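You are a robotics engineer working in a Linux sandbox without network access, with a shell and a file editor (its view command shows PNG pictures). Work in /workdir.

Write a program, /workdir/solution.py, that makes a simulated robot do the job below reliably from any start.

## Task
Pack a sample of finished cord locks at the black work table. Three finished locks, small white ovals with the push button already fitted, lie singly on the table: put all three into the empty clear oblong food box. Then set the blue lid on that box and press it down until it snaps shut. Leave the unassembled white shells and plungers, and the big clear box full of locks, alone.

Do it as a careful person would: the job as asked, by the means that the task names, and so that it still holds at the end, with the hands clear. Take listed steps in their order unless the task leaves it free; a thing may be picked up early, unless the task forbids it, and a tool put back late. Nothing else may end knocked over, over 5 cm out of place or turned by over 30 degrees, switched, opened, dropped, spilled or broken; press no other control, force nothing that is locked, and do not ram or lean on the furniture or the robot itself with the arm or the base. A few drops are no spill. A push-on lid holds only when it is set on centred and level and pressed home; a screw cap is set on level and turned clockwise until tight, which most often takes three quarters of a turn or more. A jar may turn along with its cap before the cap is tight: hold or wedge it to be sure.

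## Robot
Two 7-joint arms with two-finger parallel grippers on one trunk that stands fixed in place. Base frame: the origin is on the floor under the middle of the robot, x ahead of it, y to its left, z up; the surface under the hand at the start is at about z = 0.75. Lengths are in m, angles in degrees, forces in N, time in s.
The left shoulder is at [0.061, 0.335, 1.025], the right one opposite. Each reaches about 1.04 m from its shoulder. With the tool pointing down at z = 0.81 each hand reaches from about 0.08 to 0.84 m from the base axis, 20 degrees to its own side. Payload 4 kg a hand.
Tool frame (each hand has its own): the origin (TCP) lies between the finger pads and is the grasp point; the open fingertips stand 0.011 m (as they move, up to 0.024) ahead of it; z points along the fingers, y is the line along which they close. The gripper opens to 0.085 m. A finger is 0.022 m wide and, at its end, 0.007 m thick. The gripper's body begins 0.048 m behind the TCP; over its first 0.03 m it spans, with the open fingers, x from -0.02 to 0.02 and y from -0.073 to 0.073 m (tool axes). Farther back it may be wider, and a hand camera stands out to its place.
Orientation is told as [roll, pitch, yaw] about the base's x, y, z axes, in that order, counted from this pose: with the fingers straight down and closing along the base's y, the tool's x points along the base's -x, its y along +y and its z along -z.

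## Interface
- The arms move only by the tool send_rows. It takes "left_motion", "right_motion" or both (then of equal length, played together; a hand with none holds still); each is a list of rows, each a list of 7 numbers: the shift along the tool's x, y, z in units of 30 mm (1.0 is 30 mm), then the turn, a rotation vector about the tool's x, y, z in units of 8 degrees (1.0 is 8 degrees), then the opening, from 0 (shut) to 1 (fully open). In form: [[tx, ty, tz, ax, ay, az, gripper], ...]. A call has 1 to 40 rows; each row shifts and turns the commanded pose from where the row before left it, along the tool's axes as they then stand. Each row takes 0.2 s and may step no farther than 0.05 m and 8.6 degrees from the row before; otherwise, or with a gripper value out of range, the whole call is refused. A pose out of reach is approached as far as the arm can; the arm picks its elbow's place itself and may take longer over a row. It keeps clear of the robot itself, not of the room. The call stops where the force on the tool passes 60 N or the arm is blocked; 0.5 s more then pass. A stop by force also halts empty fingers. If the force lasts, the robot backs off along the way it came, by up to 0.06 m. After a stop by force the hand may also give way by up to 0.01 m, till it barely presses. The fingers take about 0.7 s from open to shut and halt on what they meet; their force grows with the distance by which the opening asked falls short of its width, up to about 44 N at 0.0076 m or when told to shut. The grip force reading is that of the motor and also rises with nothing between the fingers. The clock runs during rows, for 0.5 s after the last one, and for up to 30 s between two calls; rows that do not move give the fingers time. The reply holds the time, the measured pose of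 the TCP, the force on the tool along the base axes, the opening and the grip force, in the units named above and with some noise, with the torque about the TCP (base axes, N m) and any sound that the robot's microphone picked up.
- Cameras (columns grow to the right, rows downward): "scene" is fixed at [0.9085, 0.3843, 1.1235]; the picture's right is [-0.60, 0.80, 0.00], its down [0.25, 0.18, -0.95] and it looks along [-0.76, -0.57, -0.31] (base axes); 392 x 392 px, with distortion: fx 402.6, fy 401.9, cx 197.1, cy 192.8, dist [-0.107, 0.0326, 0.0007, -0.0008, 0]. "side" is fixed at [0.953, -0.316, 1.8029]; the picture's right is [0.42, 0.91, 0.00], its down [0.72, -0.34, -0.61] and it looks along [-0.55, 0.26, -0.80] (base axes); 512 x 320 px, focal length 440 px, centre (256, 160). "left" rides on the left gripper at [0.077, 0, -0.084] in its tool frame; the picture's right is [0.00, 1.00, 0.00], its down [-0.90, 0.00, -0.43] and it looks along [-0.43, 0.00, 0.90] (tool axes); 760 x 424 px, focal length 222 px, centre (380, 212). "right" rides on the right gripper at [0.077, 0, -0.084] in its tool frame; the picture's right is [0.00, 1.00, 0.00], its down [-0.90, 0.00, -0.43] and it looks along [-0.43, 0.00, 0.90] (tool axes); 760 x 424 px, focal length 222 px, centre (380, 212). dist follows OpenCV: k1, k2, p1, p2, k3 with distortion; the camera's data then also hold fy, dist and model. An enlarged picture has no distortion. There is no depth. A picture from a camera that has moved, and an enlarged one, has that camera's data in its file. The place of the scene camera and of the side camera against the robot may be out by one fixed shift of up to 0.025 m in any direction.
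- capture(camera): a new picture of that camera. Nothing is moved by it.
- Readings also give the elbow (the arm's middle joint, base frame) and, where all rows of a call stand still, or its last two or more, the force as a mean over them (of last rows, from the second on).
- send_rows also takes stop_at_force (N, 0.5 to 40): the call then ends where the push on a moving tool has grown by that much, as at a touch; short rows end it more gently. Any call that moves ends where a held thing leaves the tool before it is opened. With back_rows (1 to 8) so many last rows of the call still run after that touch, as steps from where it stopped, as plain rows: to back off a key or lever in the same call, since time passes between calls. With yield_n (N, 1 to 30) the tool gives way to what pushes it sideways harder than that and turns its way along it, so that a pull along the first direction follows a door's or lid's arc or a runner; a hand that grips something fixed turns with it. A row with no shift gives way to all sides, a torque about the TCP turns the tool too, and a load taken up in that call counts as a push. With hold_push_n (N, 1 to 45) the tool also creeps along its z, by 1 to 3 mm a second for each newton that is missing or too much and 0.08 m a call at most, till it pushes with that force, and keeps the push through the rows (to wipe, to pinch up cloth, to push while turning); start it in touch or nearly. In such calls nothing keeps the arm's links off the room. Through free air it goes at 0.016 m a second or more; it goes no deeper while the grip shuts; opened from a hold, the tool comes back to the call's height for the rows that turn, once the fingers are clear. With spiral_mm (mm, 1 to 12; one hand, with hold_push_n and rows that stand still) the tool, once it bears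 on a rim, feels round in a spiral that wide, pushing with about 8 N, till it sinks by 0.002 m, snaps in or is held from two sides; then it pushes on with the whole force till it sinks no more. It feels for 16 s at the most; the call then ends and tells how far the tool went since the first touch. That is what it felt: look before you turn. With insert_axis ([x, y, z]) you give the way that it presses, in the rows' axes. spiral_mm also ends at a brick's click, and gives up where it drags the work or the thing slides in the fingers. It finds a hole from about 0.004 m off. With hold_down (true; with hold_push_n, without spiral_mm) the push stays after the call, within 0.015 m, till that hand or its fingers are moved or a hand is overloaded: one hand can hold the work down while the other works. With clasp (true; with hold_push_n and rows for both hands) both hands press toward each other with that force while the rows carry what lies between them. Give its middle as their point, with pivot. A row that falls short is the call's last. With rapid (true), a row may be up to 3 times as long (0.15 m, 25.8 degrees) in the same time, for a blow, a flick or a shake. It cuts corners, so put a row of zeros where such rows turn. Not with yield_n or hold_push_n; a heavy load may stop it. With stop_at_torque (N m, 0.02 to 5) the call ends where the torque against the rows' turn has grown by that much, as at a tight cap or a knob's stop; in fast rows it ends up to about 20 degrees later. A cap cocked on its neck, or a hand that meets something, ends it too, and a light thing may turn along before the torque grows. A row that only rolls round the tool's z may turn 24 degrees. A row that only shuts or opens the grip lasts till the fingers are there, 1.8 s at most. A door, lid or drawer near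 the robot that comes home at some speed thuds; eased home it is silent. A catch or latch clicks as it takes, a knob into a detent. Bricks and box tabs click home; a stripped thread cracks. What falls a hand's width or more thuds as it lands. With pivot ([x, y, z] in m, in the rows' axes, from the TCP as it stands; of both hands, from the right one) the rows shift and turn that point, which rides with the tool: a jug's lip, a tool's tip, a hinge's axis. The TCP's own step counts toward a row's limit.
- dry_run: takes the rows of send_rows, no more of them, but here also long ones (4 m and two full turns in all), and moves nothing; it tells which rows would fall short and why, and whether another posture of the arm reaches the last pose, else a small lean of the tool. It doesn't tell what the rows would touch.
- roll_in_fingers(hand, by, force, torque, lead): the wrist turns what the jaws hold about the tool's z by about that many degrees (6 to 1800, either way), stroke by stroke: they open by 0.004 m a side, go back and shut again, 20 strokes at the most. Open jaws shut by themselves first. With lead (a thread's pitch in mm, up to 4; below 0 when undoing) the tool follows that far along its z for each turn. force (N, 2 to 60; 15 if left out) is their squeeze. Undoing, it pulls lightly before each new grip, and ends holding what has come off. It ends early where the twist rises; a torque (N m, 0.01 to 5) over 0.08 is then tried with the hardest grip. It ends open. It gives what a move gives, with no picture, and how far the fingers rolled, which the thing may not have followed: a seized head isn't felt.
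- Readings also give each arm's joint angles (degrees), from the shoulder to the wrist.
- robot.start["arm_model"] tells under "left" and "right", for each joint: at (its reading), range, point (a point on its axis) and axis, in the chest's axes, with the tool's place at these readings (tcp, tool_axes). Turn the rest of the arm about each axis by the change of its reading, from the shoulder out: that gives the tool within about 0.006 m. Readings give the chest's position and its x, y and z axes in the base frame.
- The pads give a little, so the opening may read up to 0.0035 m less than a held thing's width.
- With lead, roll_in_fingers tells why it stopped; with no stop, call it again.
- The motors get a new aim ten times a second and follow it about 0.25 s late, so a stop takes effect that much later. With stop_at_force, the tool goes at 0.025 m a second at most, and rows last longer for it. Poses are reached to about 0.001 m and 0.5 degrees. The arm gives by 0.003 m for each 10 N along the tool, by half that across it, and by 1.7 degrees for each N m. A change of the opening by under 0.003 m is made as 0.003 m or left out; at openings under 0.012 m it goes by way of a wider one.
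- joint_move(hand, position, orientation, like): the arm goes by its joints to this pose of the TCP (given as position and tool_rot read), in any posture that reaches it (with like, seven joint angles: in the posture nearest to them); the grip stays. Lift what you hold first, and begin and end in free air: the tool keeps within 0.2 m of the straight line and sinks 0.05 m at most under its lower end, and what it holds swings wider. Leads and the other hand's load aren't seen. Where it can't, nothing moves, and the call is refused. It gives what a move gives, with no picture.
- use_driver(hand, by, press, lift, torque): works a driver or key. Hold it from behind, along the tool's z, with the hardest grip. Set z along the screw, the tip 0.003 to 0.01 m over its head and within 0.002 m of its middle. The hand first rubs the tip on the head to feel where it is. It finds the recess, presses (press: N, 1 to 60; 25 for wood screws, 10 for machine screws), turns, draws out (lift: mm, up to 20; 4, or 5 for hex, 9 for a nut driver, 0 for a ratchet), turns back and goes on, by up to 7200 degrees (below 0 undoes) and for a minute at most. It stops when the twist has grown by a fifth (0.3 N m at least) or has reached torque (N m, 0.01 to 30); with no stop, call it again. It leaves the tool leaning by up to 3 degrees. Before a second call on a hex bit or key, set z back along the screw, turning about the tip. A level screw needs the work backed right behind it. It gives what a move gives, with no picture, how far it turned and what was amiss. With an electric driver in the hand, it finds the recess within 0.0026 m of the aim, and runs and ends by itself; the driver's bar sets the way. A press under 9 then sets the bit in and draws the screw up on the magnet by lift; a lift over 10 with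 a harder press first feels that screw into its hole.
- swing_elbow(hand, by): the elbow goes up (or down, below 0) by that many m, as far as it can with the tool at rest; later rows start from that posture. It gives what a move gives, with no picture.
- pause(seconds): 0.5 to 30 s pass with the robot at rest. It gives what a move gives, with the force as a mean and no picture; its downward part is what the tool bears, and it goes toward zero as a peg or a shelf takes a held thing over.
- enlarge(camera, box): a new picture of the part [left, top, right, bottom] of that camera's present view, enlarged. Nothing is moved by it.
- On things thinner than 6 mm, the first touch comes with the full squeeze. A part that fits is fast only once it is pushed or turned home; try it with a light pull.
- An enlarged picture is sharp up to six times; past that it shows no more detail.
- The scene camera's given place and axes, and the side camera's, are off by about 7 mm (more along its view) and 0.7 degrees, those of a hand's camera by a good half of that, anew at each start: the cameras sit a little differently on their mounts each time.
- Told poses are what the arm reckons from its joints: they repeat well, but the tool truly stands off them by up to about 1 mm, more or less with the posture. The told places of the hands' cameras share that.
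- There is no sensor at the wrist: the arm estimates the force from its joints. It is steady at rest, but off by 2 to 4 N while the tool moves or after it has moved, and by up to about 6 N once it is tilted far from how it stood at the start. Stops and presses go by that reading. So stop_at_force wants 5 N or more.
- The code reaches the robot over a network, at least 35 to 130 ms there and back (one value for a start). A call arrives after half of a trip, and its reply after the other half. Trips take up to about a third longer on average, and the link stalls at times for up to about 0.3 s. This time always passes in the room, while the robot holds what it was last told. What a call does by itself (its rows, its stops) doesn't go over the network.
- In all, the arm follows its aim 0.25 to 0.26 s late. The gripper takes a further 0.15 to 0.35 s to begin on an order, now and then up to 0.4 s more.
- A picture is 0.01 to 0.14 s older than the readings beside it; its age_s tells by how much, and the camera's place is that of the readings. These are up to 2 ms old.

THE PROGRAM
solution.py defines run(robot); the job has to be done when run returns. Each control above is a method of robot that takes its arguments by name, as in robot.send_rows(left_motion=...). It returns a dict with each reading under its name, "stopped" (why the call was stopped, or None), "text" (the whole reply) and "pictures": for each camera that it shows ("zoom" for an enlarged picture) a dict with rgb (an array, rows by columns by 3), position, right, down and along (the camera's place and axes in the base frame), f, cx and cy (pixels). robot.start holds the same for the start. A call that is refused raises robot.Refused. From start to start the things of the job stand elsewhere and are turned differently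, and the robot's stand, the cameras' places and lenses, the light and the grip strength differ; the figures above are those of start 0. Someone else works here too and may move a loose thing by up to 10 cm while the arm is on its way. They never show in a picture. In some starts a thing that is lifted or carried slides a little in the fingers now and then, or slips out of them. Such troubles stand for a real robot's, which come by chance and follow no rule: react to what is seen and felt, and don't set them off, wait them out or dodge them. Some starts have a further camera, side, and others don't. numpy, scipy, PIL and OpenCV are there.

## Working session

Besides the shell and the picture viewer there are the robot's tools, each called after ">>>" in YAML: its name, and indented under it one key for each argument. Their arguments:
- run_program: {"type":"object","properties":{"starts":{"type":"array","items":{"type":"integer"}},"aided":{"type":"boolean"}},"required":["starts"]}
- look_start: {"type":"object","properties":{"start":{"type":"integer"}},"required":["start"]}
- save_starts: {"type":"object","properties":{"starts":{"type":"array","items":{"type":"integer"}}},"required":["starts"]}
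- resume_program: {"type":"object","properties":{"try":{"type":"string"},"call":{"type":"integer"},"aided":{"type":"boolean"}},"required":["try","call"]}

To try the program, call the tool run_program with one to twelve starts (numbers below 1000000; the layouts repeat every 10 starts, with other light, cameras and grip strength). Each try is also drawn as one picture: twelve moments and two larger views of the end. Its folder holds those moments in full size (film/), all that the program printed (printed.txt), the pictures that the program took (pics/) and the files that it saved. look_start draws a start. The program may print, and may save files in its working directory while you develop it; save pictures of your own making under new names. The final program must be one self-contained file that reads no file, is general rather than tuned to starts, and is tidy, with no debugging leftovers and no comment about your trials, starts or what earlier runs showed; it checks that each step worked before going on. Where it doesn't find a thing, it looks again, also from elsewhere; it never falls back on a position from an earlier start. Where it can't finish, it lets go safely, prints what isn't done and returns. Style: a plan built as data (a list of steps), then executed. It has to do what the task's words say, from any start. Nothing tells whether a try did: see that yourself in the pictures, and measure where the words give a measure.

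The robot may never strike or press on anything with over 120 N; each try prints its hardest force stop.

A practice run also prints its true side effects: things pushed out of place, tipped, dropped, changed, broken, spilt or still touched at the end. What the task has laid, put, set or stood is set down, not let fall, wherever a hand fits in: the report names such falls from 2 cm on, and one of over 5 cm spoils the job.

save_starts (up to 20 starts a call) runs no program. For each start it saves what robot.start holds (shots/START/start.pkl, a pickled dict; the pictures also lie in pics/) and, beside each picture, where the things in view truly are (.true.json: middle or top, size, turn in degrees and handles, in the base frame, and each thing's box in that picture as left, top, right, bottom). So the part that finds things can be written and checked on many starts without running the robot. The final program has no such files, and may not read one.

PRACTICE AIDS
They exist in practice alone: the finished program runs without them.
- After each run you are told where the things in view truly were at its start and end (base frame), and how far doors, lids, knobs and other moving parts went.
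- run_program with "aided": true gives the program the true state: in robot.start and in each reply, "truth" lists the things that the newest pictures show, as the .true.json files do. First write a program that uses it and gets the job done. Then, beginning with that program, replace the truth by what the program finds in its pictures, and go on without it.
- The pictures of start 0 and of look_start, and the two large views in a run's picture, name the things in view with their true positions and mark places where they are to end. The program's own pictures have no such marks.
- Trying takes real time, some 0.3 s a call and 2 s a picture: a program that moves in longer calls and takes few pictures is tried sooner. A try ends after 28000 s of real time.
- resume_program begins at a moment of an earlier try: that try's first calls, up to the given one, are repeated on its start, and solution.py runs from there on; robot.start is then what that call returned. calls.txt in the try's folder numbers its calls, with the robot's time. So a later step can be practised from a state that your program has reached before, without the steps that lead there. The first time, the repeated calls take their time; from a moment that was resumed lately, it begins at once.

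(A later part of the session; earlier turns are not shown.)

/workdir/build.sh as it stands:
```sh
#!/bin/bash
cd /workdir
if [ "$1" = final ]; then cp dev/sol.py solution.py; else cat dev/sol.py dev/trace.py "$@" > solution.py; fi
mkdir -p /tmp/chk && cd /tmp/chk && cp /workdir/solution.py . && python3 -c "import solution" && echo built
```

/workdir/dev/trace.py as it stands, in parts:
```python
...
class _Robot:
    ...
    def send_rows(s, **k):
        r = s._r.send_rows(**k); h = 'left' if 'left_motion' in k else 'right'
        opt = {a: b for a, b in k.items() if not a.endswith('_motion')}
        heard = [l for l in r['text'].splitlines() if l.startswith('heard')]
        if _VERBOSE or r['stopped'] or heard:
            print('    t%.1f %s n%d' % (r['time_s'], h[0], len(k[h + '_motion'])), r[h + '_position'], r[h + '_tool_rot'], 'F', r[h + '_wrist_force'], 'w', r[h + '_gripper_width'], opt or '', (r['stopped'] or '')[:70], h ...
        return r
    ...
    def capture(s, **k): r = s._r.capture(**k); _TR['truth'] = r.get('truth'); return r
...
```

>>> run_program:
  starts: [130,131,132,133,134,135,136,137,138,139]
  aided: false

```text
start 130: the program ran to its end; ended at 216 s after 100 calls; force stops 0; side effects: none; picture: runs/059_start130/film.png
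truly, at the start (base frame, m): finished cord lock middle [0.58, 0.03, 0.754], turned 90.0 degrees; lidded box middle [0.381, -0.09, 0.78], turned -170.0 degrees; finished cord lock middle [0.44, -0.23, 0.754], turned 90.0 degrees; finished cord lock middle [0.36, -0.21, 0.754], turned 90.0 degrees; lid middle [0.46, 0.121, 0.763], turned 90.0 degrees; cord lock button middle [0.447, -0.23, 0.754], slid to -0.0 (shut 0.0, open 0.004); cord lock button middle [0.367, -0.21, 0.754], slid to -0.0 (shut 0.0, open 0.004); bench scale tare button middle [0.584, -0.185, 0.769], slid to -0.0 (shut 0.0, open 0.002); parts scoop middle [0.648, -0.262, 0.771], turned -180.0 degrees; cord lock button middle [0.587, 0.03, 0.754], slid to -0.0 (shut 0.0, open 0.004); spring stock bag middle [0.622, -0.445, 0.761]
truly, at the end (base frame, m): finished cord lock middle [0.41, -0.094, 0.758], turned -171.0 degrees; lidded box middle [0.388, -0.083, 0.78], turned -169.0 degrees; finished cord lock middle [0.405, -0.064, 0.758], turned 11.0 degrees; finished cord lock middle [0.368, -0.103, 0.758], turned 10.0 degrees; spring stock bag middle [0.622, -0.445, 0.761]; lid middle [0.388, -0.083, 0.809], turned 11.0 degrees; shell stock bag middle [0.619, -0.551, 0.766]; cord lock button middle [0.37, -0.109, 0.758], slid to -0.0 (shut 0.0, open 0.004); bench scale tare button middle [0.584, -0.185, 0.769], slid to -0.0 (shut 0.0, open 0.002)
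truly, parts that move: cord lock button slides from 0 (shut) to 4 (open) mm: -0 at the start, -0 to -0 on the way, -0 at the end; bench scale tare button slides from 0 (shut) to 2 (open) mm: -0 at the start, -0 to -0 on the way, -0 at the end; work lamp switch slides from 0 (shut) to 2 (open) mm: -0 at the start, -0 to -0 on the way, -0 at the end
Step: find the food box.
Step: put lock 1 of 3 into the box.
Step: put lock 2 of 3 into the box.
Step: put lock 3 of 3 into the box.
Step: set the lid on the box.
Step: see that the box is still in its place.
Step: press the lid shut.
Done: the locks are in the box and its lid has snapped shut.

start 131: the program ran to its end; ended at 220 s after 100 calls; force stops 0; side effects: none; picture: runs/059_start131/film.png
truly, at the start (base frame, m): finished cord lock middle [0.58, 0.08, 0.754], turned 90.0 degrees; lidded box middle [0.461, -0.016, 0.78], turned -81.0 degrees; finished cord lock middle [0.44, -0.18, 0.754], turned 90.0 degrees; finished cord lock middle [0.36, -0.16, 0.754], turned 90.0 degrees; cord lock button middle [0.447, -0.18, 0.754], slid to -0.0 (shut 0.0, open 0.004); lid middle [0.46, 0.171, 0.763], turned 90.0 degrees; cord lock button middle [0.367, -0.16, 0.754], slid to -0.0 (shut 0.0, open 0.004); bench scale tare button middle [0.584, -0.135, 0.769], slid to -0.0 (shut 0.0, open 0.002); cord lock button middle [0.587, 0.08, 0.754], slid to -0.0 (shut 0.0, open 0.004); parts scoop middle [0.648, -0.212, 0.771], turned -180.0 degrees; bench scale middle [0.67, -0.08, 0.759], turned -90.0 degrees; spring stock bag middle [0.622, -0.395, 0.761]
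truly, at the end (base frame, m): finished cord lock middle [0.443, -0.029, 0.758], turned 99.0 degrees; lidded box middle [0.454, -0.008, 0.78], turned -82.0 degrees; finished cord lock middle [0.473, -0.025, 0.758], turned -81.0 degrees; finished cord lock middle [0.438, 0.009, 0.758], turned -71.0 degrees; spring stock bag middle [0.622, -0.395, 0.761]; shell stock bag middle [0.619, -0.501, 0.766]
truly, parts that move: cord lock button slides from 0 (shut) to 4 (open) mm: -0 at the start, -0 to -0 on the way, -0 at the end; bench scale tare button slides from 0 (shut) to 2 (open) mm: -0 at the start, -0 to -0 on the way, -0 at the end; work lamp switch slides from 0 (shut) to 2 (open) mm: -0 at the start, -0 to -0 on the way, -0 at the end
Step: find the food box.
Step: put lock 1 of 3 into the box.
Step: put lock 2 of 3 into the box.
Step: put lock 3 of 3 into the box.
Step: set the lid on the box.
Step: see that the box is still in its place.
Step: press the lid shut.
Done: the locks are in the box and its lid has snapped shut.

start 132: the program ran to its end; ended at 223 s after 100 calls; force stops 0; side effects: none; picture: runs/059_start132/film.png
truly, at the start (base frame, m): finished cord lock middle [0.63, 0.13, 0.754], turned 90.0 degrees; lidded box middle [0.498, -0.001, 0.78], turned -92.0 degrees; finished cord lock middle [0.49, -0.13, 0.754], turned 90.0 degrees; finished cord lock middle [0.41, -0.11, 0.754], turned 90.0 degrees; lid middle [0.51, 0.221, 0.763], turned 90.0 degrees; cord lock button middle [0.637, 0.13, 0.754], slid to -0.0 (shut 0.0, open 0.004); cord lock button middle [0.417, -0.11, 0.754], slid to -0.0 (shut 0.0, open 0.004); cord lock button middle [0.497, -0.13, 0.754], slid to -0.0 (shut 0.0, open 0.004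); bench scale tare button middle [0.634, -0.085, 0.769], slid to -0.0 (shut 0.0, open 0.002); bench scale middle [0.72, -0.03, 0.759], turned -90.0 degrees; work lamp middle [0.88, 0.111, 0.978], turned 0.0 degrees; parts scoop middle [0.698, -0.162, 0.771], turned -180.0 degrees; spring stock bag middle [0.672, -0.345, 0.761]
truly, at the end (base frame, m): finished cord lock middle [0.514, 0.027, 0.758], turned -97.0 degrees; lidded box middle [0.496, 0.007, 0.78], turned -94.0 degrees; finished cord lock middle [0.483, 0.026, 0.758], turned 88.0 degrees; finished cord lock middle [0.508, -0.014, 0.758], turned 87.0 degrees; shell stock bag middle [0.669, -0.451, 0.766]
truly, parts that move: cord lock button slides from 0 (shut) to 4 (open) mm: -0 at the start, -0 to -0 on the way, -0 at the end; bench scale tare button slides from 0 (shut) to 2 (open) mm: -0 at the start, -0 to -0 on the way, -0 at the end; work lamp switch slides from 0 (shut) to 2 (open) mm: -0 at the start, -0 to -0 on the way, -0 at the end
Step: find the food box.
Step: put lock 1 of 3 into the box.
Step: put lock 2 of 3 into the box.
Step: put lock 3 of 3 into the box.
Step: set the lid on the box.
Step: see that the box is still in its place.
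Step: press the lid shut.
Done: the locks are in the box and its lid has snapped shut.

start 133: the program ran to its end; ended at 216 s after 100 calls; force stops 0; side effects: none; picture: runs/059_start133/film.png
truly, at the start (base frame, m): finished cord lock middle [0.63, 0.08, 0.754], turned 90.0 degrees; lidded box middle [0.541, -0.047, 0.78], turned -95.0 degrees; finished cord lock middle [0.49, -0.18, 0.754], turned 90.0 degrees; finished cord lock middle [0.41, -0.16, 0.754], turned 90.0 degrees; cord lock button middle [0.497, -0.18, 0.754], slid to -0.0 (shut 0.0, open 0.004); cord lock button middle [0.417, -0.16, 0.754], slid to -0.0 (shut 0.0, open 0.004); bench scale tare button middle [0.634, -0.135, 0.769], slid to -0.0 (shut 0.0, open 0.002); lid middle [0.51, 0.17, 0.763], turned 90.0 degrees; parts scoop middle [0.698, -0.212, 0.771], turned 180.0 degrees; bench scale middle [0.72, -0.08, 0.759], turned -90.0 degrees; spring stock bag middle [0.672, -0.395, 0.761]; cord lock button middle [0.637, 0.08, 0.754], slid to -0.0 (shut 0.0, open 0.004); shell stock bag middle [0.669, -0.502, 0.766]
truly, at the end (base frame, m): finished cord lock middle [0.557, -0.026, 0.758], turned -96.0 degrees; lidded box middle [0.538, -0.043, 0.78], turned -96.0 degrees; finished cord lock middle [0.525, -0.022, 0.758], turned 84.0 degrees; finished cord lock middle [0.55, -0.064, 0.758], turned 84.0 degrees; spring stock bag middle [0.672, -0.395, 0.761]
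truly, parts that move: cord lock button slides from 0 (shut) to 4 (open) mm: -0 at the start, -0 to -0 on the way, -0 at the end; bench scale tare button slides from 0 (shut) to 2 (open) mm: -0 at the start, -0 to -0 on the way, -0 at the end; work lamp switch slides from 0 (shut) to 2 (open) mm: -0 at the start, -0 to -0 on the way, -0 at the end
Step: find the food box.
Step: put lock 1 of 3 into the box.
Step: put lock 2 of 3 into the box.
Step: put lock 3 of 3 into the box.
Step: set the lid on the box.
Step: see that the box is still in its place.
Step: press the lid shut.
Done: the locks are in the box and its lid has snapped shut.

start 134: the program ran to its end; ended at 209 s after 101 calls; force stops 0; side effects: none; picture: runs/059_start134/film.png
truly, at the start (base frame, m): finished cord lock middle [0.58, 0.08, 0.754], turned 90.0 degrees; lidded box middle [0.423, -0.042, 0.78], turned 165.0 degrees; finished cord lock middle [0.44, -0.18, 0.754], turned 90.0 degrees; finished cord lock middle [0.36, -0.16, 0.754], turned 90.0 degrees; lid middle [0.46, 0.17, 0.763], turned 90.0 degrees; cord lock button middle [0.587, 0.08, 0.754], slid to -0.0 (shut 0.0, open 0.004); cord lock button middle [0.447, -0.18, 0.754], slid to -0.0 (shut 0.0, open 0.004); cord lock button middle [0.367, -0.16, 0.754], slid to -0.0 (shut 0.0, open 0.004); bench scale tare button middle [0.584, -0.135, 0.769], slid to -0.0 (shut 0.0, open 0.002); work lamp middle [0.83, 0.061, 0.978], turned 0.0 degrees; parts scoop middle [0.648, -0.212, 0.771], turned 180.0 degrees; bench scale middle [0.67, -0.08, 0.759], turned -90.0 degrees
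truly, at the end (base frame, m): finished cord lock middle [0.427, -0.065, 0.758], turned 166.0 degrees; lidded box middle [0.411, -0.046, 0.78], turned 166.0 degrees; finished cord lock middle [0.39, -0.054, 0.758], turned -14.0 degrees; finished cord lock middle [0.436, -0.035, 0.758], turned -14.0 degrees; spring stock bag middle [0.622, -0.395, 0.761]; shell stock bag middle [0.619, -0.502, 0.766]
truly, parts that move: cord lock button slides from 0 (shut) to 4 (open) mm: -0 at the start, -0 to -0 on the way, -0 at the end; bench scale tare button slides from 0 (shut) to 2 (open) mm: -0 at the start, -0 to -0 on the way, -0 at the end; work lamp switch slides from 0 (shut) to 2 (open) mm: -0 at the start, -0 to -0 on the way, -0 at the end
Step: find the food box.
Step: put lock 1 of 3 into the box.
Step: put lock 2 of 3 into the box.
Step: put lock 3 of 3 into the box.
Step: set the lid on the box.
Step: see that the box is still in its place.
Step: press the lid shut.
Done: the locks are in the box and its lid has snapped shut.

start 135: the program ran to its end; ended at 241 s after 104 calls; force stops 0; side effects: none; picture: runs/059_start135/film.png
truly, at the start (base frame, m): finished cord lock middle [0.63, 0.08, 0.754], turned 90.0 degrees; lidded box middle [0.485, -0.029, 0.78], turned 170.0 degrees; finished cord lock middle [0.49, -0.18, 0.754], turned 90.0 degrees; finished cord lock middle [0.41, -0.16, 0.754], turned 90.0 degrees; lid middle [0.51, 0.171, 0.763], turned 90.0 degrees; cord lock button middle [0.497, -0.18, 0.754], slid to -0.0 (shut 0.0, open 0.004); cord lock button middle [0.417, -0.16, 0.754], slid to -0.0 (shut 0.0, open 0.004); bench scale tare button middle [0.634, -0.135, 0.769], slid to -0.0 (shut 0.0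, open 0.002); cord lock button middle [0.637, 0.08, 0.754], slid to -0.0 (shut 0.0, open 0.004); parts scoop middle [0.698, -0.212, 0.771], turned -180.0 degrees; spring stock bag middle [0.672, -0.395, 0.761]; bench scale middle [0.72, -0.08, 0.759], turned -90.0 degrees; shell stock bag middle [0.669, -0.501, 0.766]; work lamp middle [0.88, 0.061, 0.978], turned 0.0 degrees; clear cup middle [0.805, -0.415, 0.785], turned 90.0 degrees
truly, at the end (base frame, m): finished cord lock middle [0.492, -0.054, 0.758], turned 168.0 degrees; lidded box middle [0.476, -0.035, 0.78], turned 170.0 degrees; finished cord lock middle [0.453, -0.044, 0.758], turned -11.0 degrees; finished cord lock middle [0.498, -0.023, 0.758], turned -10.0 degrees; spring stock bag middle [0.672, -0.395, 0.761]
truly, parts that move: cord lock button slides from 0 (shut) to 4 (open) mm: -0 at the start, -0 to -0 on the way, -0 at the end; bench scale tare button slides from 0 (shut) to 2 (open) mm: -0 at the start, -0 to -0 on the way, -0 at the end; work lamp switch slides from 0 (shut) to 2 (open) mm: -0 at the start, -0 to -0 on the way, -0 at the end
Step: find the food box.
Step: put lock 1 of 3 into the box.
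Step: put lock 2 of 3 into the box.
Step: put lock 3 of 3 into the box.
Step: set the lid on the box.
Step: see that the box is still in its place.
Step: press the lid shut.
Done: the locks are in the box and its lid has snapped shut.

start 136: the program ran to its end; ended at 210 s after 100 calls; force stops 0; side effects: none; picture: runs/059_start136/film.png
truly, at the start (base frame, m): finished cord lock middle [0.63, 0.08, 0.754], turned 90.0 degrees; lidded box middle [0.446, -0.041, 0.78], turned -46.0 degrees; finished cord lock middle [0.49, -0.18, 0.754], turned 90.0 degrees; finished cord lock middle [0.41, -0.16, 0.754], turned 90.0 degrees; cord lock button middle [0.497, -0.18, 0.754], slid to -0.0 (shut 0.0, open 0.004); cord lock button middle [0.417, -0.16, 0.754], slid to -0.0 (shut 0.0, open 0.004); lid middle [0.51, 0.171, 0.763], turned 90.0 degrees; bench scale tare button middle [0.634, -0.135, 0.769], slid to -0.0 (shut 0.0, open 0.002); parts scoop middle [0.698, -0.212, 0.771], turned -180.0 degrees; spring stock bag middle [0.672, -0.395, 0.761]; cord lock button middle [0.637, 0.08, 0.754], slid to -0.0 (shut 0.0, open 0.004); shell stock bag middle [0.669, -0.501, 0.766]; bench scale middle [0.72, -0.08, 0.759], turned -90.0 degrees
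truly, at the end (base frame, m): finished cord lock middle [0.442, -0.066, 0.758], turned 139.0 degrees; lidded box middle [0.439, -0.041, 0.78], turned -46.0 degrees; finished cord lock middle [0.413, -0.034, 0.758], turned -42.0 degrees; finished cord lock middle [0.463, -0.043, 0.758], turned -42.0 degrees; spring stock bag middle [0.672, -0.395, 0.761]
truly, parts that move: cord lock button slides from 0 (shut) to 4 (open) mm: -0 at the start, -0 to -0 on the way, -0 at the end; bench scale tare button slides from 0 (shut) to 2 (open) mm: -0 at the start, -0 to -0 on the way, -0 at the end; work lamp switch slides from 0 (shut) to 2 (open) mm: -0 at the start, -0 to -0 on the way, -0 at the end
Step: find the food box.
Step: put lock 1 of 3 into the box.
Step: put lock 2 of 3 into the box.
Step: put lock 3 of 3 into the box.
Step: set the lid on the box.
Step: see that the box is still in its place.
Step: press the lid shut.
Done: the locks are in the box and its lid has snapped shut.

start 137: the program ran to its end; ended at 213 s after 100 calls; force stops 0; side effects: none; picture: runs/059_start137/film.png
truly, at the start (base frame, m): finished cord lock middle [0.58, 0.08, 0.754], turned 90.0 degrees; lidded box middle [0.395, -0.053, 0.78], turned -170.0 degrees; finished cord lock middle [0.44, -0.18, 0.754], turned 90.0 degrees; finished cord lock middle [0.36, -0.16, 0.754], turned 90.0 degrees; lid middle [0.46, 0.171, 0.763], turned 90.0 degrees; cord lock button middle [0.447, -0.18, 0.754], slid to -0.0 (shut 0.0, open 0.004); cord lock button middle [0.367, -0.16, 0.754], slid to -0.0 (shut 0.0, open 0.004); bench scale tare button middle [0.584, -0.135, 0.769], slid to -0.0 (shut 0.0, open 0.002); parts scoop middle [0.648, -0.212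, 0.771], turned -180.0 degrees; spring stock bag middle [0.622, -0.395, 0.761]; cord lock button middle [0.587, 0.08, 0.754], slid to -0.0 (shut 0.0, open 0.004); shell stock bag middle [0.619, -0.501, 0.766]; bench scale middle [0.67, -0.08, 0.759], turned -90.0 degrees; clear cup middle [0.755, -0.415, 0.785], turned 90.0 degrees
truly, at the end (base frame, m): finished cord lock middle [0.425, -0.057, 0.758], turned -171.0 degrees; lidded box middle [0.402, -0.045, 0.78], turned -170.0 degrees; finished cord lock middle [0.419, -0.026, 0.758], turned 13.0 degrees; finished cord lock middle [0.384, -0.064, 0.758], turned 10.0 degrees; spring stock bag middle [0.622, -0.395, 0.761]; shell stock bag middle [0.619, -0.501, 0.766]; lid middle [0.402, -0.045, 0.809], turned 10.0 degrees
truly, parts that move: cord lock button slides from 0 (shut) to 4 (open) mm: -0 at the start, -0 to -0 on the way, -0 at the end; bench scale tare button slides from 0 (shut) to 2 (open) mm: -0 at the start, -0 to -0 on the way, -0 at the end; work lamp switch slides from 0 (shut) to 2 (open) mm: -0 at the start, -0 to -0 on the way, -0 at the end
Step: find the food box.
Step: put lock 1 of 3 into the box.
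Step: put lock 2 of 3 into the box.
Step: put lock 3 of 3 into the box.
Step: set the lid on the box.
Step: see that the box is still in its place.
Step: press the lid shut.
Done: the locks are in the box and its lid has snapped shut.

start 138: the program ran to its end; ended at 464 s after 257 calls; force stops 0; side effects: none; picture: runs/059_start138/film.png
truly, at the start (base frame, m): finished cord lock middle [0.63, 0.08, 0.754], turned 90.0 degrees; lidded box middle [0.508, -0.061, 0.78], turned 166.0 degrees; finished cord lock middle [0.49, -0.18, 0.754], turned 90.0 degrees; finished cord lock middle [0.41, -0.16, 0.754], turned 90.0 degrees; lid middle [0.51, 0.171, 0.763], turned 90.0 degrees; cord lock button middle [0.497, -0.18, 0.754], slid to -0.0 (shut 0.0, open 0.004); cord lock button middle [0.417, -0.16, 0.754], slid to -0.0 (shut 0.0, open 0.004); cord lock button middle [0.637, 0.08, 0.754], slid to -0.0 (shut 0.0, open 0.004); bench scale tare button middle [0.634, -0.135, 0.769], slid to -0.0 (shut 0.0, open 0.002); spring stock bag middle [0.672, -0.395, 0.761]; parts scoop middle [0.698, -0.212, 0.771], turned -180.0 degrees; shell stock bag middle [0.669, -0.501, 0.766]
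truly, at the end (base frame, m): finished cord lock middle [0.434, -0.083, 0.758], turned 166.0 degrees; lidded box middle [0.46, -0.074, 0.78], turned 165.0 degrees; finished cord lock middle [0.482, -0.062, 0.758], turned 147.0 degrees; finished cord lock middle [0.474, -0.093, 0.758], turned 143.0 degrees; lid middle [0.46, -0.074, 0.811], turned 165.0 degrees; spring stock bag middle [0.672, -0.395, 0.761]
truly, parts that move: cord lock button slides from 0 (shut) to 4 (open) mm: -0 at the start, -0 to 0.5 on the way, -0 at the end; bench scale tare button slides from 0 (shut) to 2 (open) mm: -0 at the start, -0 to -0 on the way, -0 at the end; work lamp switch slides from 0 (shut) to 2 (open) mm: -0 at the start, -0 to -0 on the way, -0 at the end
Step: find the food box.
Step: put lock 1 of 3 into the box.
  Setback: the fingers missed the lock.
Step: put lock 2 of 3 into the box.
Step: put lock 3 of 3 into the box.
Step: set the lid on the box.
  Setback: it slipped out of the fingers.
  Setback: it slipped out of the fingers.
  Setback: the lid caught on the rim.
  Setback: it slipped out of the fingers.
Step: see that the box is still in its place.
Step: press the lid shut.
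Done: the locks are in the box and its lid has snapped shut.

start 139: the program ran to its end; ended at 213 s after 100 calls; force stops 0; side effects: none; picture: runs/059_start139/film.png
truly, at the start (base frame, m): finished cord lock middle [0.58, 0.13, 0.754], turned 90.0 degrees; lidded box middle [0.334, 0.009, 0.78], turned 25.0 degrees; finished cord lock middle [0.44, -0.13, 0.754], turned 90.0 degrees; finished cord lock middle [0.36, -0.11, 0.754], turned 90.0 degrees; lid middle [0.46, 0.221, 0.763], turned 90.0 degrees; cord lock button middle [0.447, -0.13, 0.754], slid to -0.0 (shut 0.0, open 0.004); cord lock button middle [0.367, -0.11, 0.754], slid to -0.0 (shut 0.0, open 0.004); bench scale tare button middle [0.584, -0.085, 0.769], slid to -0.0 (shut 0.0, open 0.002); cord lock button middle [0.587, 0.13, 0.754], slid to -0.0 (shut 0.0, open 0.004); parts scoop middle [0.648, -0.162, 0.771], turned -180.0 degrees; spring stock bag middle [0.622, -0.345, 0.761]
truly, at the end (base frame, m): finished cord lock middle [0.364, 0.01, 0.758], turned -156.0 degrees; lidded box middle [0.339, 0.017, 0.78], turned 24.0 degrees; finished cord lock middle [0.35, 0.039, 0.758], turned 24.0 degrees; finished cord lock middle [0.325, -0.004, 0.758], turned 23.0 degrees; shell stock bag middle [0.619, -0.451, 0.766]; spring stock bag middle [0.622, -0.345, 0.761]; scorched reject shell middle [0.565, -0.62, 0.754], turned 125.0 degrees; plastic tub middle [0.655, -0.55, 0.793], turned 90.0 degrees
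truly, parts that move: cord lock button slides from 0 (shut) to 4 (open) mm: -0 at the start, -0 to -0 on the way, -0 at the end; bench scale tare button slides from 0 (shut) to 2 (open) mm: -0 at the start, -0 to -0 on the way, -0 at the end; work lamp switch slides from 0 (shut) to 2 (open) mm: -0 at the start, -0 to -0 on the way, -0 at the end
Step: find the food box.
Step: put lock 1 of 3 into the box.
Step: put lock 2 of 3 into the box.
Step: put lock 3 of 3 into the box.
Step: set the lid on the box.
Step: see that the box is still in its place.
Step: press the lid shut.
Done: the locks are in the box and its lid has snapped shut.
```

View /workdir/runs/059_start138/film.png

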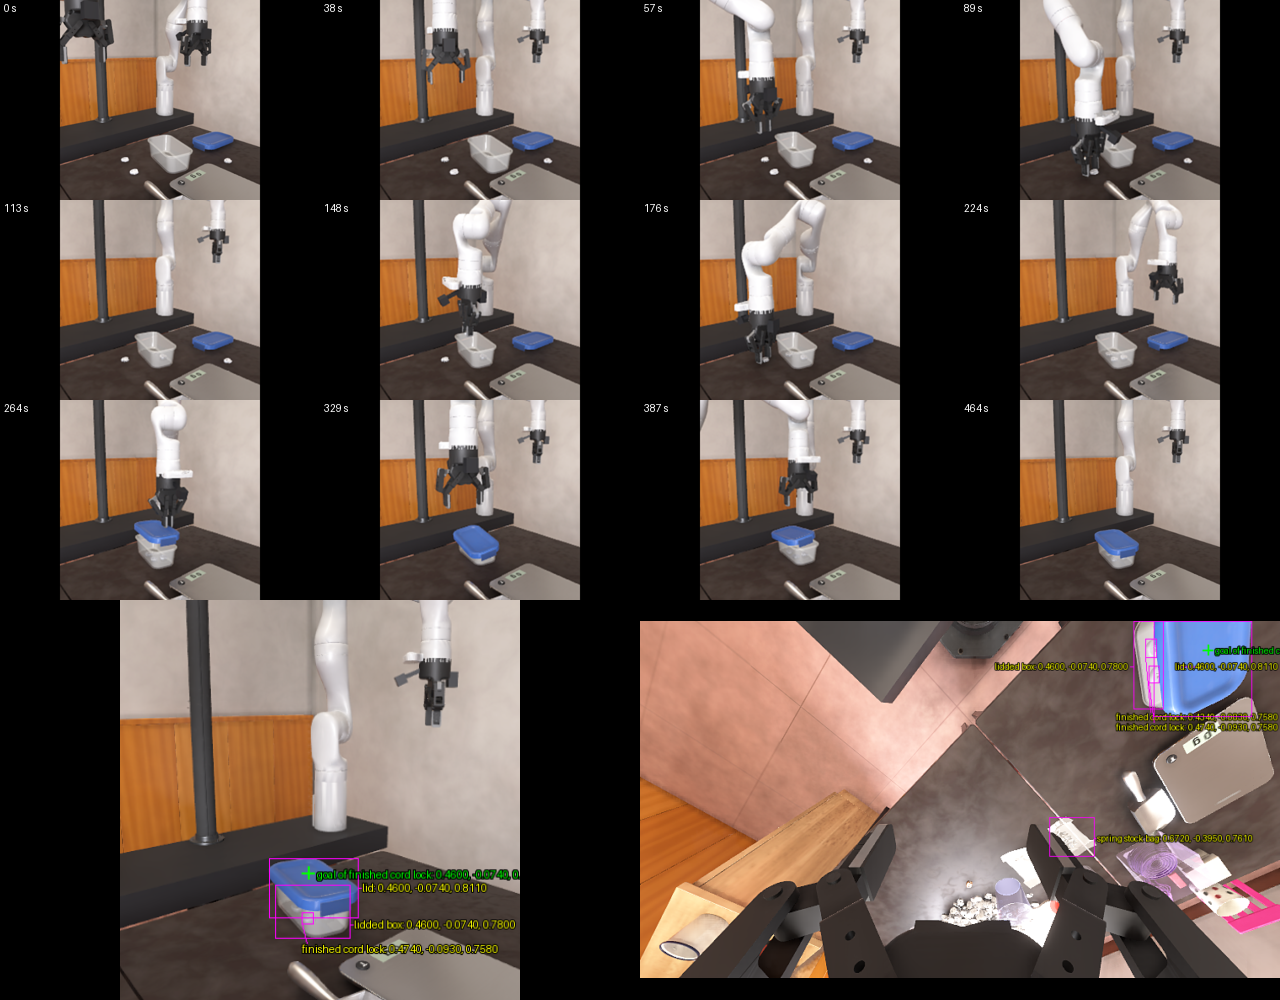

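```bash
cd /workdir && cat runs/059_start138/calls.txt | awk '{printf "%s %s %s | ", $1,$2,$4} NR%6==0{print ""}'; echo; ls runs/059_start138/pics | grep png | tr '\n' ' '; echo; cat dev/trace.py; cat dev/res.py
```

```text
1 2.6 send_rows | 2 4.6 send_rows | 3 4.7 capture | 4 13.6 send_rows | 5 13.7 enlarge | 6 17.6 send_rows | 
7 17.6 enlarge | 8 20.1 send_rows | 9 20.1 enlarge | 10 23.8 send_rows | 11 23.9 enlarge | 12 30.1 send_rows | 
13 30.2 enlarge | 14 37.9 send_rows | 15 38.0 capture | 16 42.5 send_rows | 17 42.5 enlarge | 18 45.2 send_rows | 
19 49.5 send_rows | 20 51.0 send_rows | 21 52.1 send_rows | 22 53.7 send_rows | 23 55.1 send_rows | 24 56.9 send_rows | 
25 62.9 send_rows | 26 62.9 enlarge | 27 65.5 send_rows | 28 65.5 capture | 29 67.5 send_rows | 30 67.6 enlarge | 
31 73.0 send_rows | 32 73.0 enlarge | 33 77.6 send_rows | 34 77.7 enlarge | 35 83.3 send_rows | 36 89.1 send_rows | 
37 90.9 send_rows | 38 92.5 send_rows | 39 94.5 send_rows | 40 97.1 send_rows | 41 97.1 enlarge | 42 98.4 send_rows | 
43 103.1 send_rows | 44 105.1 send_rows | 45 106.9 send_rows | 46 108.5 send_rows | 47 108.6 enlarge | 48 113.4 send_rows | 
49 118.6 send_rows | 50 118.7 enlarge | 51 122.5 send_rows | 52 122.5 enlarge | 53 125.0 send_rows | 54 125.0 enlarge | 
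55 128.6 send_rows | 56 128.7 enlarge | 57 131.3 send_rows | 58 131.4 enlarge | 59 134.0 send_rows | 60 139.8 send_rows | 
61 141.6 send_rows | 62 143.5 send_rows | 63 146.7 send_rows | 64 146.8 enlarge | 65 148.0 send_rows | 66 152.8 send_rows | 
67 154.4 send_rows | 68 156.1 send_rows | 69 157.7 send_rows | 70 157.8 enlarge | 71 162.0 send_rows | 72 162.1 capture | 
73 166.4 send_rows | 74 166.4 enlarge | 75 168.6 send_rows | 76 174.4 send_rows | 77 176.1 send_rows | 78 177.7 send_rows | 
79 179.8 send_rows | 80 182.4 send_rows | 81 182.5 enlarge | 82 183.7 send_rows | 83 188.5 send_rows | 84 190.5 send_rows | 
85 192.3 send_rows | 86 193.8 send_rows | 87 193.9 enlarge | 88 198.2 send_rows | 89 198.3 capture | 90 201.3 send_rows | 
91 201.4 enlarge | 92 203.0 send_rows | 93 203.1 enlarge | 94 204.9 send_rows | 95 209.5 send_rows | 96 209.6 capture | 
97 212.2 send_rows | 98 214.0 send_rows | 99 215.6 send_rows | 100 217.2 send_rows | 101 218.4 send_rows | 102 220.0 send_rows | 
103 220.0 enlarge | 104 221.8 send_rows | 105 221.9 enlarge | 106 223.7 send_rows | 107 223.8 enlarge | 108 225.6 send_rows | 
109 225.7 enlarge | 110 227.3 send_rows | 111 231.9 send_rows | 112 232.0 capture | 113 234.6 send_rows | 114 236.2 send_rows | 
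115 238.8 send_rows | 116 241.7 send_rows | 117 241.8 enlarge | 118 241.9 capture | 119 243.3 send_rows | 120 244.2 send_rows | 
121 245.8 send_rows | 122 247.4 send_rows | 123 247.4 enlarge | 124 249.2 send_rows | 125 249.3 enlarge | 126 251.1 send_rows | 
127 251.2 enlarge | 128 252.8 send_rows | 129 252.9 enlarge | 130 254.5 send_rows | 131 257.5 send_rows | 132 257.6 capture | 
133 260.2 send_rows | 134 261.9 send_rows | 135 263.5 send_rows | 136 264.9 send_rows | 137 265.0 enlarge | 138 266.1 capture | 
139 267.5 send_rows | 140 268.7 send_rows | 141 277.4 send_rows | 142 278.8 send_rows | 143 280.2 send_rows | 144 280.3 enlarge | 
145 282.5 send_rows | 146 282.6 enlarge | 147 283.6 capture | 148 285.1 send_rows | 149 286.2 send_rows | 150 295.1 send_rows | 
151 296.3 send_rows | 152 297.6 send_rows | 153 299.5 send_rows | 154 300.7 send_rows | 155 302.2 send_rows | 156 303.4 send_rows | 
157 305.2 send_rows | 158 305.3 enlarge | 159 307.1 send_rows | 160 307.1 enlarge | 161 312.2 send_rows | 162 312.2 capture | 
163 317.0 send_rows | 164 317.1 enlarge | 165 318.9 send_rows | 166 319.0 enlarge | 167 323.6 send_rows | 168 327.0 send_rows | 
169 327.1 enlarge | 170 328.9 send_rows | 171 328.9 enlarge | 172 335.0 send_rows | 173 338.0 send_rows | 174 338.0 capture | 
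175 340.6 send_rows | 176 342.4 send_rows | 177 344.0 send_rows | 178 345.4 send_rows | 179 347.2 send_rows | 180 348.8 send_rows | 
181 350.1 send_rows | 182 350.2 enlarge | 183 351.5 send_rows | 184 351.6 enlarge | 185 351.7 capture | 186 352.7 send_rows | 
187 354.1 send_rows | 188 355.9 send_rows | 189 356.0 enlarge | 190 357.8 send_rows | 191 357.8 enlarge | 192 363.4 send_rows | 
193 363.5 capture | 194 365.1 send_rows | 195 365.1 enlarge | 196 367.0 send_rows | 197 367.2 enlarge | 198 371.4 send_rows | 
199 371.5 capture | 200 375.5 send_rows | 201 375.6 enlarge | 202 377.2 send_rows | 203 377.3 enlarge | 204 383.9 send_rows | 
205 383.9 capture | 206 385.7 send_rows | 207 385.8 enlarge | 208 387.4 send_rows | 209 387.5 enlarge | 210 389.3 send_rows | 
211 389.4 enlarge | 212 391.0 send_rows | 213 391.1 enlarge | 214 392.7 send_rows | 215 395.7 send_rows | 216 395.8 capture | 
217 398.4 send_rows | 218 399.9 send_rows | 219 401.5 send_rows | 220 402.7 send_rows | 221 402.8 enlarge | 222 402.9 capture | 
223 404.3 send_rows | 224 405.5 send_rows | 225 414.1 send_rows | 226 415.6 send_rows | 227 417.0 send_rows | 228 418.8 send_rows | 
229 418.9 enlarge | 230 420.6 send_rows | 231 420.6 enlarge | 232 422.2 send_rows | 233 422.3 enlarge | 234 424.1 send_rows | 
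235 424.2 enlarge | 236 426.0 send_rows | 237 429.0 send_rows | 238 429.0 capture | 239 431.6 send_rows | 240 433.2 send_rows | 
241 435.4 send_rows | 242 437.0 send_rows | 243 438.6 send_rows | 244 444.5 send_rows | 245 444.6 enlarge | 246 446.2 send_rows | 
247 446.4 enlarge | 248 448.6 send_rows | 249 452.2 send_rows | 250 455.1 send_rows | 251 456.7 send_rows | 252 458.3 send_rows | 
253 458.4 enlarge | 254 460.0 send_rows | 255 460.0 enlarge | 256 462.9 send_rows | 257 464.0 send_rows | 
000_left.png 000_right.png 000_scene.png 000_side.png 003_right.png 006_zoom.png 008_zoom.png 011_zoom.png 013_zoom.png 016_zoom.png 019_right.png 021_zoom.png 034_zoom.png 036_right.png 038_zoom.png 041_zoom.png 043_zoom.png 053_zoom.png 060_zoom.png 064_zoom.png 067_zoom.png 069_zoom.png 071_zoom.png 074_zoom.png 081_zoom.png 089_zoom.png 091_left.png 094_zoom.png 102_zoom.png 109_zoom.png 111_left.png 114_zoom.png 116_zoom.png 119_left.png 127_zoom.png 129_zoom.png 132_zoom.png 134_zoom.png 137_left.png 143_zoom.png 144_left.png 149_zoom.png 152_zoom.png 154_zoom.png 156_zoom.png 159_left.png 165_zoom.png 166_left.png 173_zoom.png 175_zoom.png 176_left.png 188_zoom.png 190_zoom.png 193_left.png 195_zoom.png 197_zoom.png 200_zoom.png 203_zoom.png 206_right.png 215_zoom.png 217_zoom.png 218_right.png 222_zoom.png 224_zoom.png 226_right.png 228_zoom.png 231_zoom.png 233_right.png 235_zoom.png 237_zoom.png 239_right.png 241_zoom.png 244_zoom.png 246_zoom.png 248_zoom.png 251_right.png 256_zoom.png 257_right.png 265_zoom.png 267_zoom.png 269_zoom.png 271_zoom.png 274_right.png 282_zoom.png 284_zoom.png 290_zoom.png 292_zoom.png 


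# ======== dev tracing (not part of the final program)
import time as _t, pickle as _pk
np.set_printoptions(precision=4, suppress=True, linewidth=200)
_log = open('trace.txt', 'w'); _print = print
def print(*a):
    _print(*a, file=_log, flush=True)
    if not str(a[0]).startswith('   ') and not str(a[0]).startswith('Step'): _print(*a)
_TR = {'truth': None, 'views': []}
def _fmt(p):
    if p is None: return 'None'
    v = turn_vector(turn(z=-p.yaw) @ p.axes)
    return '%s yaw %.1f roll %.1f pitch %.1f' % (p.place, p.yaw, v[0], v[1])
def _true(*names):
    return [(o['name'][:8], o['centre'], o.get('yaw'), o.get('tilt')) for o in (_TR['truth'] or []) if o['name'] in names]
class _Robot:
    def __init__(s, r): s._r = r; s.start = r.start; s.Refused = r.Refused
    def send_rows(s, **k):
        r = s._r.send_rows(**k); h = 'left' if 'left_motion' in k else 'right'
        opt = {a: b for a, b in k.items() if not a.endswith('_motion')}
        heard = [l for l in r['text'].splitlines() if l.startswith('heard')]
        if _VERBOSE or r['stopped'] or heard:
            print('    t%.1f %s n%d' % (r['time_s'], h[0], len(k[h + '_motion'])), r[h + '_position'], r[h + '_tool_rot'], 'F', r[h + '_wrist_force'], 'w', r[h + '_gripper_width'], opt or '', (r['stopped'] or '')[:70], heard or '', 'J', [round(j) for j in r[h + '_joint angles']], [l[-70:] for l in r['text'].splitlines() if 'out of reach' in l] or '')
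        return r
    def joint_move(s, **k):
        r = s._r.joint_move(**k); h = k['hand']
        print('    t%.1f JOINT_MOVE %s' % (r['time_s'], h), r[h + '_position'], r[h + '_tool_rot'], r['stopped'], 'J', [round(j) for j in r[h + '_joint angles']]); return r
    def capture(s, **k): r = s._r.capture(**k); _TR['truth'] = r.get('truth'); return r
    def enlarge(s, **k): r = s._r.enlarge(**k); _TR['truth'] = r.get('truth'); return r
_VERBOSE = True
def _wrap(owner, name, after):
    f = getattr(owner, name)
    def g(*a, **k):
        r = f(*a, **k); after(r, *a, **k); return r
    setattr(owner, name, g)
_wrap(Job, 'calibrate', lambda r, j, h: print('   calib', h.name, h.mount.place * 1000, turn_vector(h.mount.axes), 'box', _fmt(j.box), _true('lidded box')))
_wrap(Job, 'watch_box', lambda r, j, *a, **k: print('   box', _fmt(j.box), _true('lidded box')))
_wrap(Job, 'look_into_box', lambda r, j, y: print('   packed', np.round(j.packed, 3).tolist(), _true('finished cord lock')))
_wrap(Job, 'lock_grasp', lambda r, j, l, v: print('   lock', _fmt(l), 'grasp yaw %.0f' % yaw_of(r[0].axes @ DOWN), 'entry', r[1].place - l.place, _true('finished cord lock')))
_wrap(Job, 'find_lid', lambda r, j: print('   lid', _fmt(j.lid), _true('lid', 'lidded box')))
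_wrap(Job, 'see_lid', lambda r, j, s, g, k: print('   see_lid', s, 'rel', _fmt(lid_grasp(s) @ j.hand.pose.inverse() @ r), 'world', _fmt(r), 'guess', _fmt(g), _true('lid')))
_wrap(Hand, 'feel_to', lambda r, h, g, *a: print('   felt %.1f mm short' % (r * 1000), 't', h.reading['time_s'], h.pose.place, h.reading[h.name + '_wrist_force']))
_wrap(Hand, 'grip', lambda r, h, o: print('   grip %.3f ->' % o, h.width, h.reading[h.name + '_grip_force'], h.reading[h.name + '_wrist_force']))
def _keep(r, h, *a, **k):
    _TR['views'].append(dict(rgb=r.rgb.astype(np.uint8), told=tuple(r.told), camera=tuple(r.camera), f=r.f, centre=r.centre, gap=r.finger_gap, tool=tuple(h.pose), hand=h.name, t=h.reading['time_s'], truth=_TR['truth']))
_wrap(Hand, 'look', _keep)
_run = run
def run(robot):
    try: _run(_Robot(robot))
    finally: _pk.dump(_TR['views'], open('views.pkl', 'wb'))
_fit = fit
def fit(shape, views, *a, **k):
    r = _fit(shape, views, *a, **k); print('     fit', 'box' if shape is BOX else 'lid', len(views), '%.2f' % r[1]); return r
_wrap(Job, 'find_blobs', lambda r, j, p: print('   blobs near', p, [_fmt(b) for b in r[0]], _true('finished cord lock')))

# ======== dev: resume helpers
def resumed(robot, opening=0.0):
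    r = _Robot(robot)
    a = robot.capture(camera='right'); b = robot.capture(camera='left')
    st = dict(robot.pause(seconds=0.5)); st['pictures'] = {**a['pictures'], **b['pictures']}; r.start = st
    job = Job(r)
    for h in job.hands:
        h.opening = min(h.width, 0.085) if h.width > 0.03 else opening
        if h.side * h.yaw < -45: h.yaw += 360 * h.side
    return r, job
def truth(robot, name, cam='left'):
    for c in (cam, 'scene'):
        t = [o for o in robot.capture(camera=c).get('truth') or [] if o['name'] == name]
        if t: return t[0]
def prime(job, mounts, box):
    for h in job.hands:
        if h.name in mounts: h.mount = ORIGIN.nudged(np.array(mounts[h.name], float)); h.rim_height = box[2]
    job.box = Pose(np.array(box[:3]), turn(z=box[3])); job.hand = job.hands[1]
KNOWN = {8: ({'left': [2.938, -1.4056, 2.5378, -0.1732, 0.101, 0.1652]}, [0.5072, -0.0608, 0.8117, 166.2], [0.5168, -0.0411, 0.8079, -17.5]),
         2: ({'left': [-3.3677, -3.5165, 0.4971, -0.1016, -0.2367, -0.3614]}, [0.4984, -0.0049, 0.8113, 87.9], [0.5727, 0.1023, 0.7646, -67]),
         9: ({'left': [0.8749, -0.4738, 2.3951, -0.3391, -0.1731, 0.1545]}, [0.3313, 0.0071, 0.8115, 25.1], [0.292, 0.104, 0.75, -146])}
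def known(job):
    p = truth(job.hands[1].robot, 'lidded box')['centre']
    k = min(KNOWN, key=lambda k: apart(KNOWN[k][1], p)); m, b, l = KNOWN[k]
    prime(job, m, b); job.lid = Pose(np.array(l[:3]), turn(z=l[3]))
```

```bash
cd /workdir && f=$(ls -d runs/048_start* | head -1); grep -n "heard\|   lid " $f/trace.txt | cut -c1-330 | tail -8; echo; grep -h -o "heard[^]]*" runs/0*/trace.txt | sed 's/[0-9.]\+/N/g' | sort | uniq -c | sort -rn | head -20
```

```text
151:   lid [0.3878 0.0606 0.7549] yaw -67.5 roll -0.1 pitch -3.4 [('lidded b', [0.377, -0.09, 0.78], -171.0, 0), ('lid', [0.388, 0.062, 0.763], 112.0, 3)]
173:   lid [ 0.3672 -0.025   0.7833] yaw 8.6 roll -43.3 pitch 0.0 [('lidded b', [0.377, -0.09, 0.78], -171.0, 0), ('lid', [0.367, -0.018, 0.79], -171.0, 44)]
177:   lid [ 0.3671 -0.025   0.7832] yaw 8.6 roll -43.3 pitch -0.1 [('lidded b', [0.377, -0.09, 0.78], -171.0, 0), ('lid', [0.367, -0.018, 0.79], -171.0, 44)]
203:   lid [ 0.3817 -0.0997  0.8064] yaw 10.2 roll -0.2 pitch 4.3 [('lidded b', [0.378, -0.099, 0.78], -170.0, 0), ('lid', [0.383, -0.099, 0.815], -170.0, 4)]
207:   lid [ 0.3818 -0.0997  0.8066] yaw 10.2 roll -0.3 pitch 4.3 [('lidded b', [0.378, -0.099, 0.78], -170.0, 0), ('lid', [0.383, -0.099, 0.815], -170.0, 4)]
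232:   lid [ 0.3697 -0.0957  0.8022] yaw 9.3 roll -0.0 pitch -0.1 [('lidded b', [0.37, -0.095, 0.78], -171.0, 0), ('lid', [0.37, -0.095, 0.811], -171.0, 0)]
238:    t334.3 r n12 [0.3702, -0.0951, 0.8371] [0.0, 0.2, -170.4] F [-5.1, -3.4, 30.9] w 0.0 {'hold_push_n': 30}  ['heard: snap'] J [27, 29, -14, 114, 11, 38, -38] 
243:   lid [ 0.3703 -0.0952  0.8013] yaw 9.3 roll -0.1 pitch -0.2 [('lidded b', [0.371, -0.094, 0.78], -171.0, 0), ('lid', [0.371, -0.094, 0.809], -171.0, 0)]

     58 heard: snap'
     20 heard: thud'
      8 heard: click'
      1 heard: thud, thud'
```

```bash
cd /workdir && for f in runs/04[0-9]*/trace.txt runs/05*/trace.txt runs/03*/trace.txt; do grep -H -i "snap" $f | grep -v hold_push | grep -v "^.*Done" | cut -c1-260; done | head -20; echo; grep -h "hold_push" runs/048*/trace.txt | cut -c1-260
```

```text
runs/033_start51/trace.txt:    t111.8 l n5 [0.3945, 0.0349, 0.8908] [-0.1, 0.0, 123.9] F [0.8, -0.5, -1.4] w 0.0261   ['heard: snap']

    t334.3 r n12 [0.3702, -0.0951, 0.8371] [0.0, 0.2, -170.4] F [-5.1, -3.4, 30.9] w 0.0 {'hold_push_n': 30}  ['heard: snap'] J [27, 29, -14, 114, 11, 38, -38] 
    t318.9 l n12 [0.5076, 0.005, 0.8372] [-0.8, 0.5, 87.6] F [-6.0, 7.6, 29.6] w 0.0 {'hold_push_n': 30}  ['heard: snap'] J [31, 44, -9, 81, 8, 54, 51] 
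    t425.7 r n12 [0.5321, -0.05, 0.8373] [0.5, 0.2, -95.9] F [-7.5, -4.7, 30.5] w 0.0 {'hold_push_n': 30}  ['heard: snap'] J [30, 44, -1, 82, 1, 54, 53] 
    t267.3 l n12 [0.4217, -0.0411, 0.8377] [0.3, 0.3, 167.3] F [-4.3, 4.0, 29.6] w 0.0 {'hold_push_n': 30}  ['heard: snap'] J [40, 41, -10, 88, 8, 51, -39] 
    t271.3 l n12 [0.479, -0.037, 0.8376] [0.5, 0.1, 169.8] F [-6.3, 4.0, 30.9] w 0.0 {'hold_push_n': 30}  ['heard: snap'] J [44, 45, 6, 80, -5, 56, -27] 
    t345.9 l n12 [0.4078, -0.0526, 0.837] [0.7, 0.3, -176.7] F [-4.3, 7.1, 30.6] w 0.0 {'hold_push_n': 30}  ['heard: snap'] J [49, 40, 3, 90, -3, 50, -49] 
```

```bash
cd /workdir && cat > dev/x9.py <<'EOF'

def run(robot):
    _print(robot.start["text"][:900])
    r = _Robot(robot)
    def show(tag):
        for c in ("scene", "right"):
            t = robot.capture(camera=c).get("truth") or []
            _print(tag, c, [(o["name"], o["centre"], o.get("yaw"), o.get("tilt")) for o in t if o["name"] in ("lid", "lidded box")])
    show("at resume")
    def say(tag, x):
        _print(tag, x["right_position"], x["right_wrist_force"], x["stopped"], [l for l in x["text"].splitlines() if l.startswith("heard")])
    say("hold30", robot.send_rows(right_motion=[[0]*7]*12, hold_push_n=30)); show("30")
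    say("hold40", robot.send_rows(right_motion=[[0]*7]*12, hold_push_n=40)); show("40")
    say("up", robot.send_rows(right_motion=[[0,0,-0.5,0,0,0,0]]*6)); show("up")
EOF
./build.sh dev/x9.py
```

```text
built
```

>>> resume_program:
  try: "runs/059_start138"
  call: 250
  aided: true

```text
start 138: the program ran to its end; ended at 464 s after 11 calls; force stops 0; side effects: none; picture: runs/060_start138/film.png
truly, at the start (base frame, m): finished cord lock middle [0.63, 0.08, 0.754], turned 90.0 degrees; lidded box middle [0.508, -0.061, 0.78], turned 166.0 degrees; finished cord lock middle [0.49, -0.18, 0.754], turned 90.0 degrees; finished cord lock middle [0.41, -0.16, 0.754], turned 90.0 degrees; lid middle [0.51, 0.171, 0.763], turned 90.0 degrees; cord lock button middle [0.497, -0.18, 0.754], slid to -0.0 (shut 0.0, open 0.004); cord lock button middle [0.417, -0.16, 0.754], slid to -0.0 (shut 0.0, open 0.004); cord lock button middle [0.637, 0.08, 0.754], slid to -0.0 (shut 0.0, open 0.004); bench scale tare button middle [0.634, -0.135, 0.769], slid to -0.0 (shut 0.0, open 0.002); spring stock bag middle [0.672, -0.395, 0.761]; parts scoop middle [0.698, -0.212, 0.771], turned -180.0 degrees; shell stock bag middle [0.669, -0.501, 0.766]
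truly, at the end (base frame, m): finished cord lock middle [0.433, -0.084, 0.758], turned 166.0 degrees; lidded box middle [0.459, -0.075, 0.78], turned 165.0 degrees; finished cord lock middle [0.482, -0.063, 0.758], turned 147.0 degrees; finished cord lock middle [0.473, -0.094, 0.758], turned 143.0 degrees; lid middle [0.459, -0.075, 0.811], turned 166.0 degrees; cord lock button middle [0.477, -0.088, 0.758], slid to -0.0 (shut 0.0, open 0.004); cord lock button middle [0.485, -0.057, 0.758], slid to -0.0 (shut 0.0, open 0.004); bench scale tare button middle [0.634, -0.135, 0.769], slid to -0.0 (shut 0.0, open 0.002); bench scale middle [0.72, -0.08, 0.759], turned -90.0 degrees; parts scoop middle [0.698, -0.212, 0.771], turned -180.0 degrees; spring stock bag middle [0.672, -0.395, 0.761]
truly, parts that move: cord lock button slides from 0 (shut) to 4 (open) mm: -0 at the start, -0 to 0.5 on the way, -0 at the end; bench scale tare button slides from 0 (shut) to 2 (open) mm: -0 at the start, -0 to -0 on the way, -0 at the end
time_s: 455.1
left_position: [0.3309, 0.4204, 1.0483]
left_tool_rot: [-0.1, 0.1, 44.9]
left_wrist_force: [0.4, -1.1, 0.9]
left_mean force: [0.37, -1.07, 0.92]
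left_moment: [-0.06, 0.21, -0.15]
left_gripper_width: 0.0852
left_grip_force: 0.0
left_joint angles: [-12.8, -2.3, 5.8, 108.5, 0.1, 73.9, 153.6]
left_elbow: [0.0431, 0.3318, 1.4451]
right_position: [0.4603, -0.0736, 0.8383]
right_tool_rot: [-0.1, -0.4, -14.9]
right_wrist_force: [-2.8, -4.7, 29.2]
right_mean force: [-2.81, -4.53, 26.64]
right_moment: [-0.27, 0.38, 0.07]
right_gripper_width: 0.0
right_grip_force: 21.0
right_joint angles: [-0.1, 50.7, -57.4, 96.3, 48.7, 61.2, 91.8]
right_elbow: [0.3819, -0.3389, 1.2952]
right joints allow a turn about the tool's z of: [360.0, -100.0]
chest position: [-0.0006, 0.0, 1.025]
chest axes: [[1.0, 0.0, 0.0005], [0.0, 1.0, 0.0], [-0.0005, 0.0, 1.0]]
at resume scene [('lidded box', [0.46, -0.074, 0.78], 165.0, 0), ('lid', [0.46, -0.074, 0.81], 165.0, 0)]
at resume right [('lidded box', [0.46, -0.074, 0.78], 165.0, 0), ('lid', [0.46, -0.074, 0.81], 165.0, 0)]
hold30 [0.4607, -0.0731, 0.8383] [-1.6, -3.6, 28.6] None []
30 scene [('lidded box', [0.46, -0.074, 0.78], 165.0, 0), ('lid', [0.461, -0.073, 0.81], 165.0, 0)]
30 right [('lidded box', [0.46, -0.074, 0.78], 165.0, 0), ('lid', [0.461, -0.073, 0.81], 165.0, 0)]
hold40 [0.4613, -0.0721, 0.8381] [-3.2, -5.4, 40.0] None []
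40 scene [('lidded box', [0.461, -0.073, 0.78], 165.0, 0), ('lid', [0.461, -0.073, 0.81], 165.0, 0)]
40 right [('lidded box', [0.461, -0.073, 0.78], 165.0, 0), ('lid', [0.461, -0.073, 0.81], 165.0, 0)]
up [0.46, -0.0745, 0.9083] [0.1, -1.4, -0.8] None []
up scene [('lidded box', [0.459, -0.075, 0.78], 165.0, 0), ('lid', [0.459, -0.075, 0.811], 166.0, 0)]
up right [('lidded box', [0.459, -0.075, 0.78], 165.0, 0), ('lid', [0.459, -0.075, 0.811], 166.0, 0)]
```

```bash
cd /workdir && cat > dev/x9.py <<'EOF'

def run(robot):
    s = robot.start
    _print(s["time_s"], s["right_position"], s["right_tool_rot"], s["right_wrist_force"], s["right_gripper_width"], s.get("stopped"), [l for l in s["text"].splitlines() if l.startswith("heard")])
    t = robot.capture(camera="right").get("truth") or []
    _print([(o["name"], o["centre"], o.get("yaw"), o.get("tilt")) for o in t if o["name"] in ("lid", "lidded box")])
EOF
./build.sh dev/x9.py
```

```text
built
```

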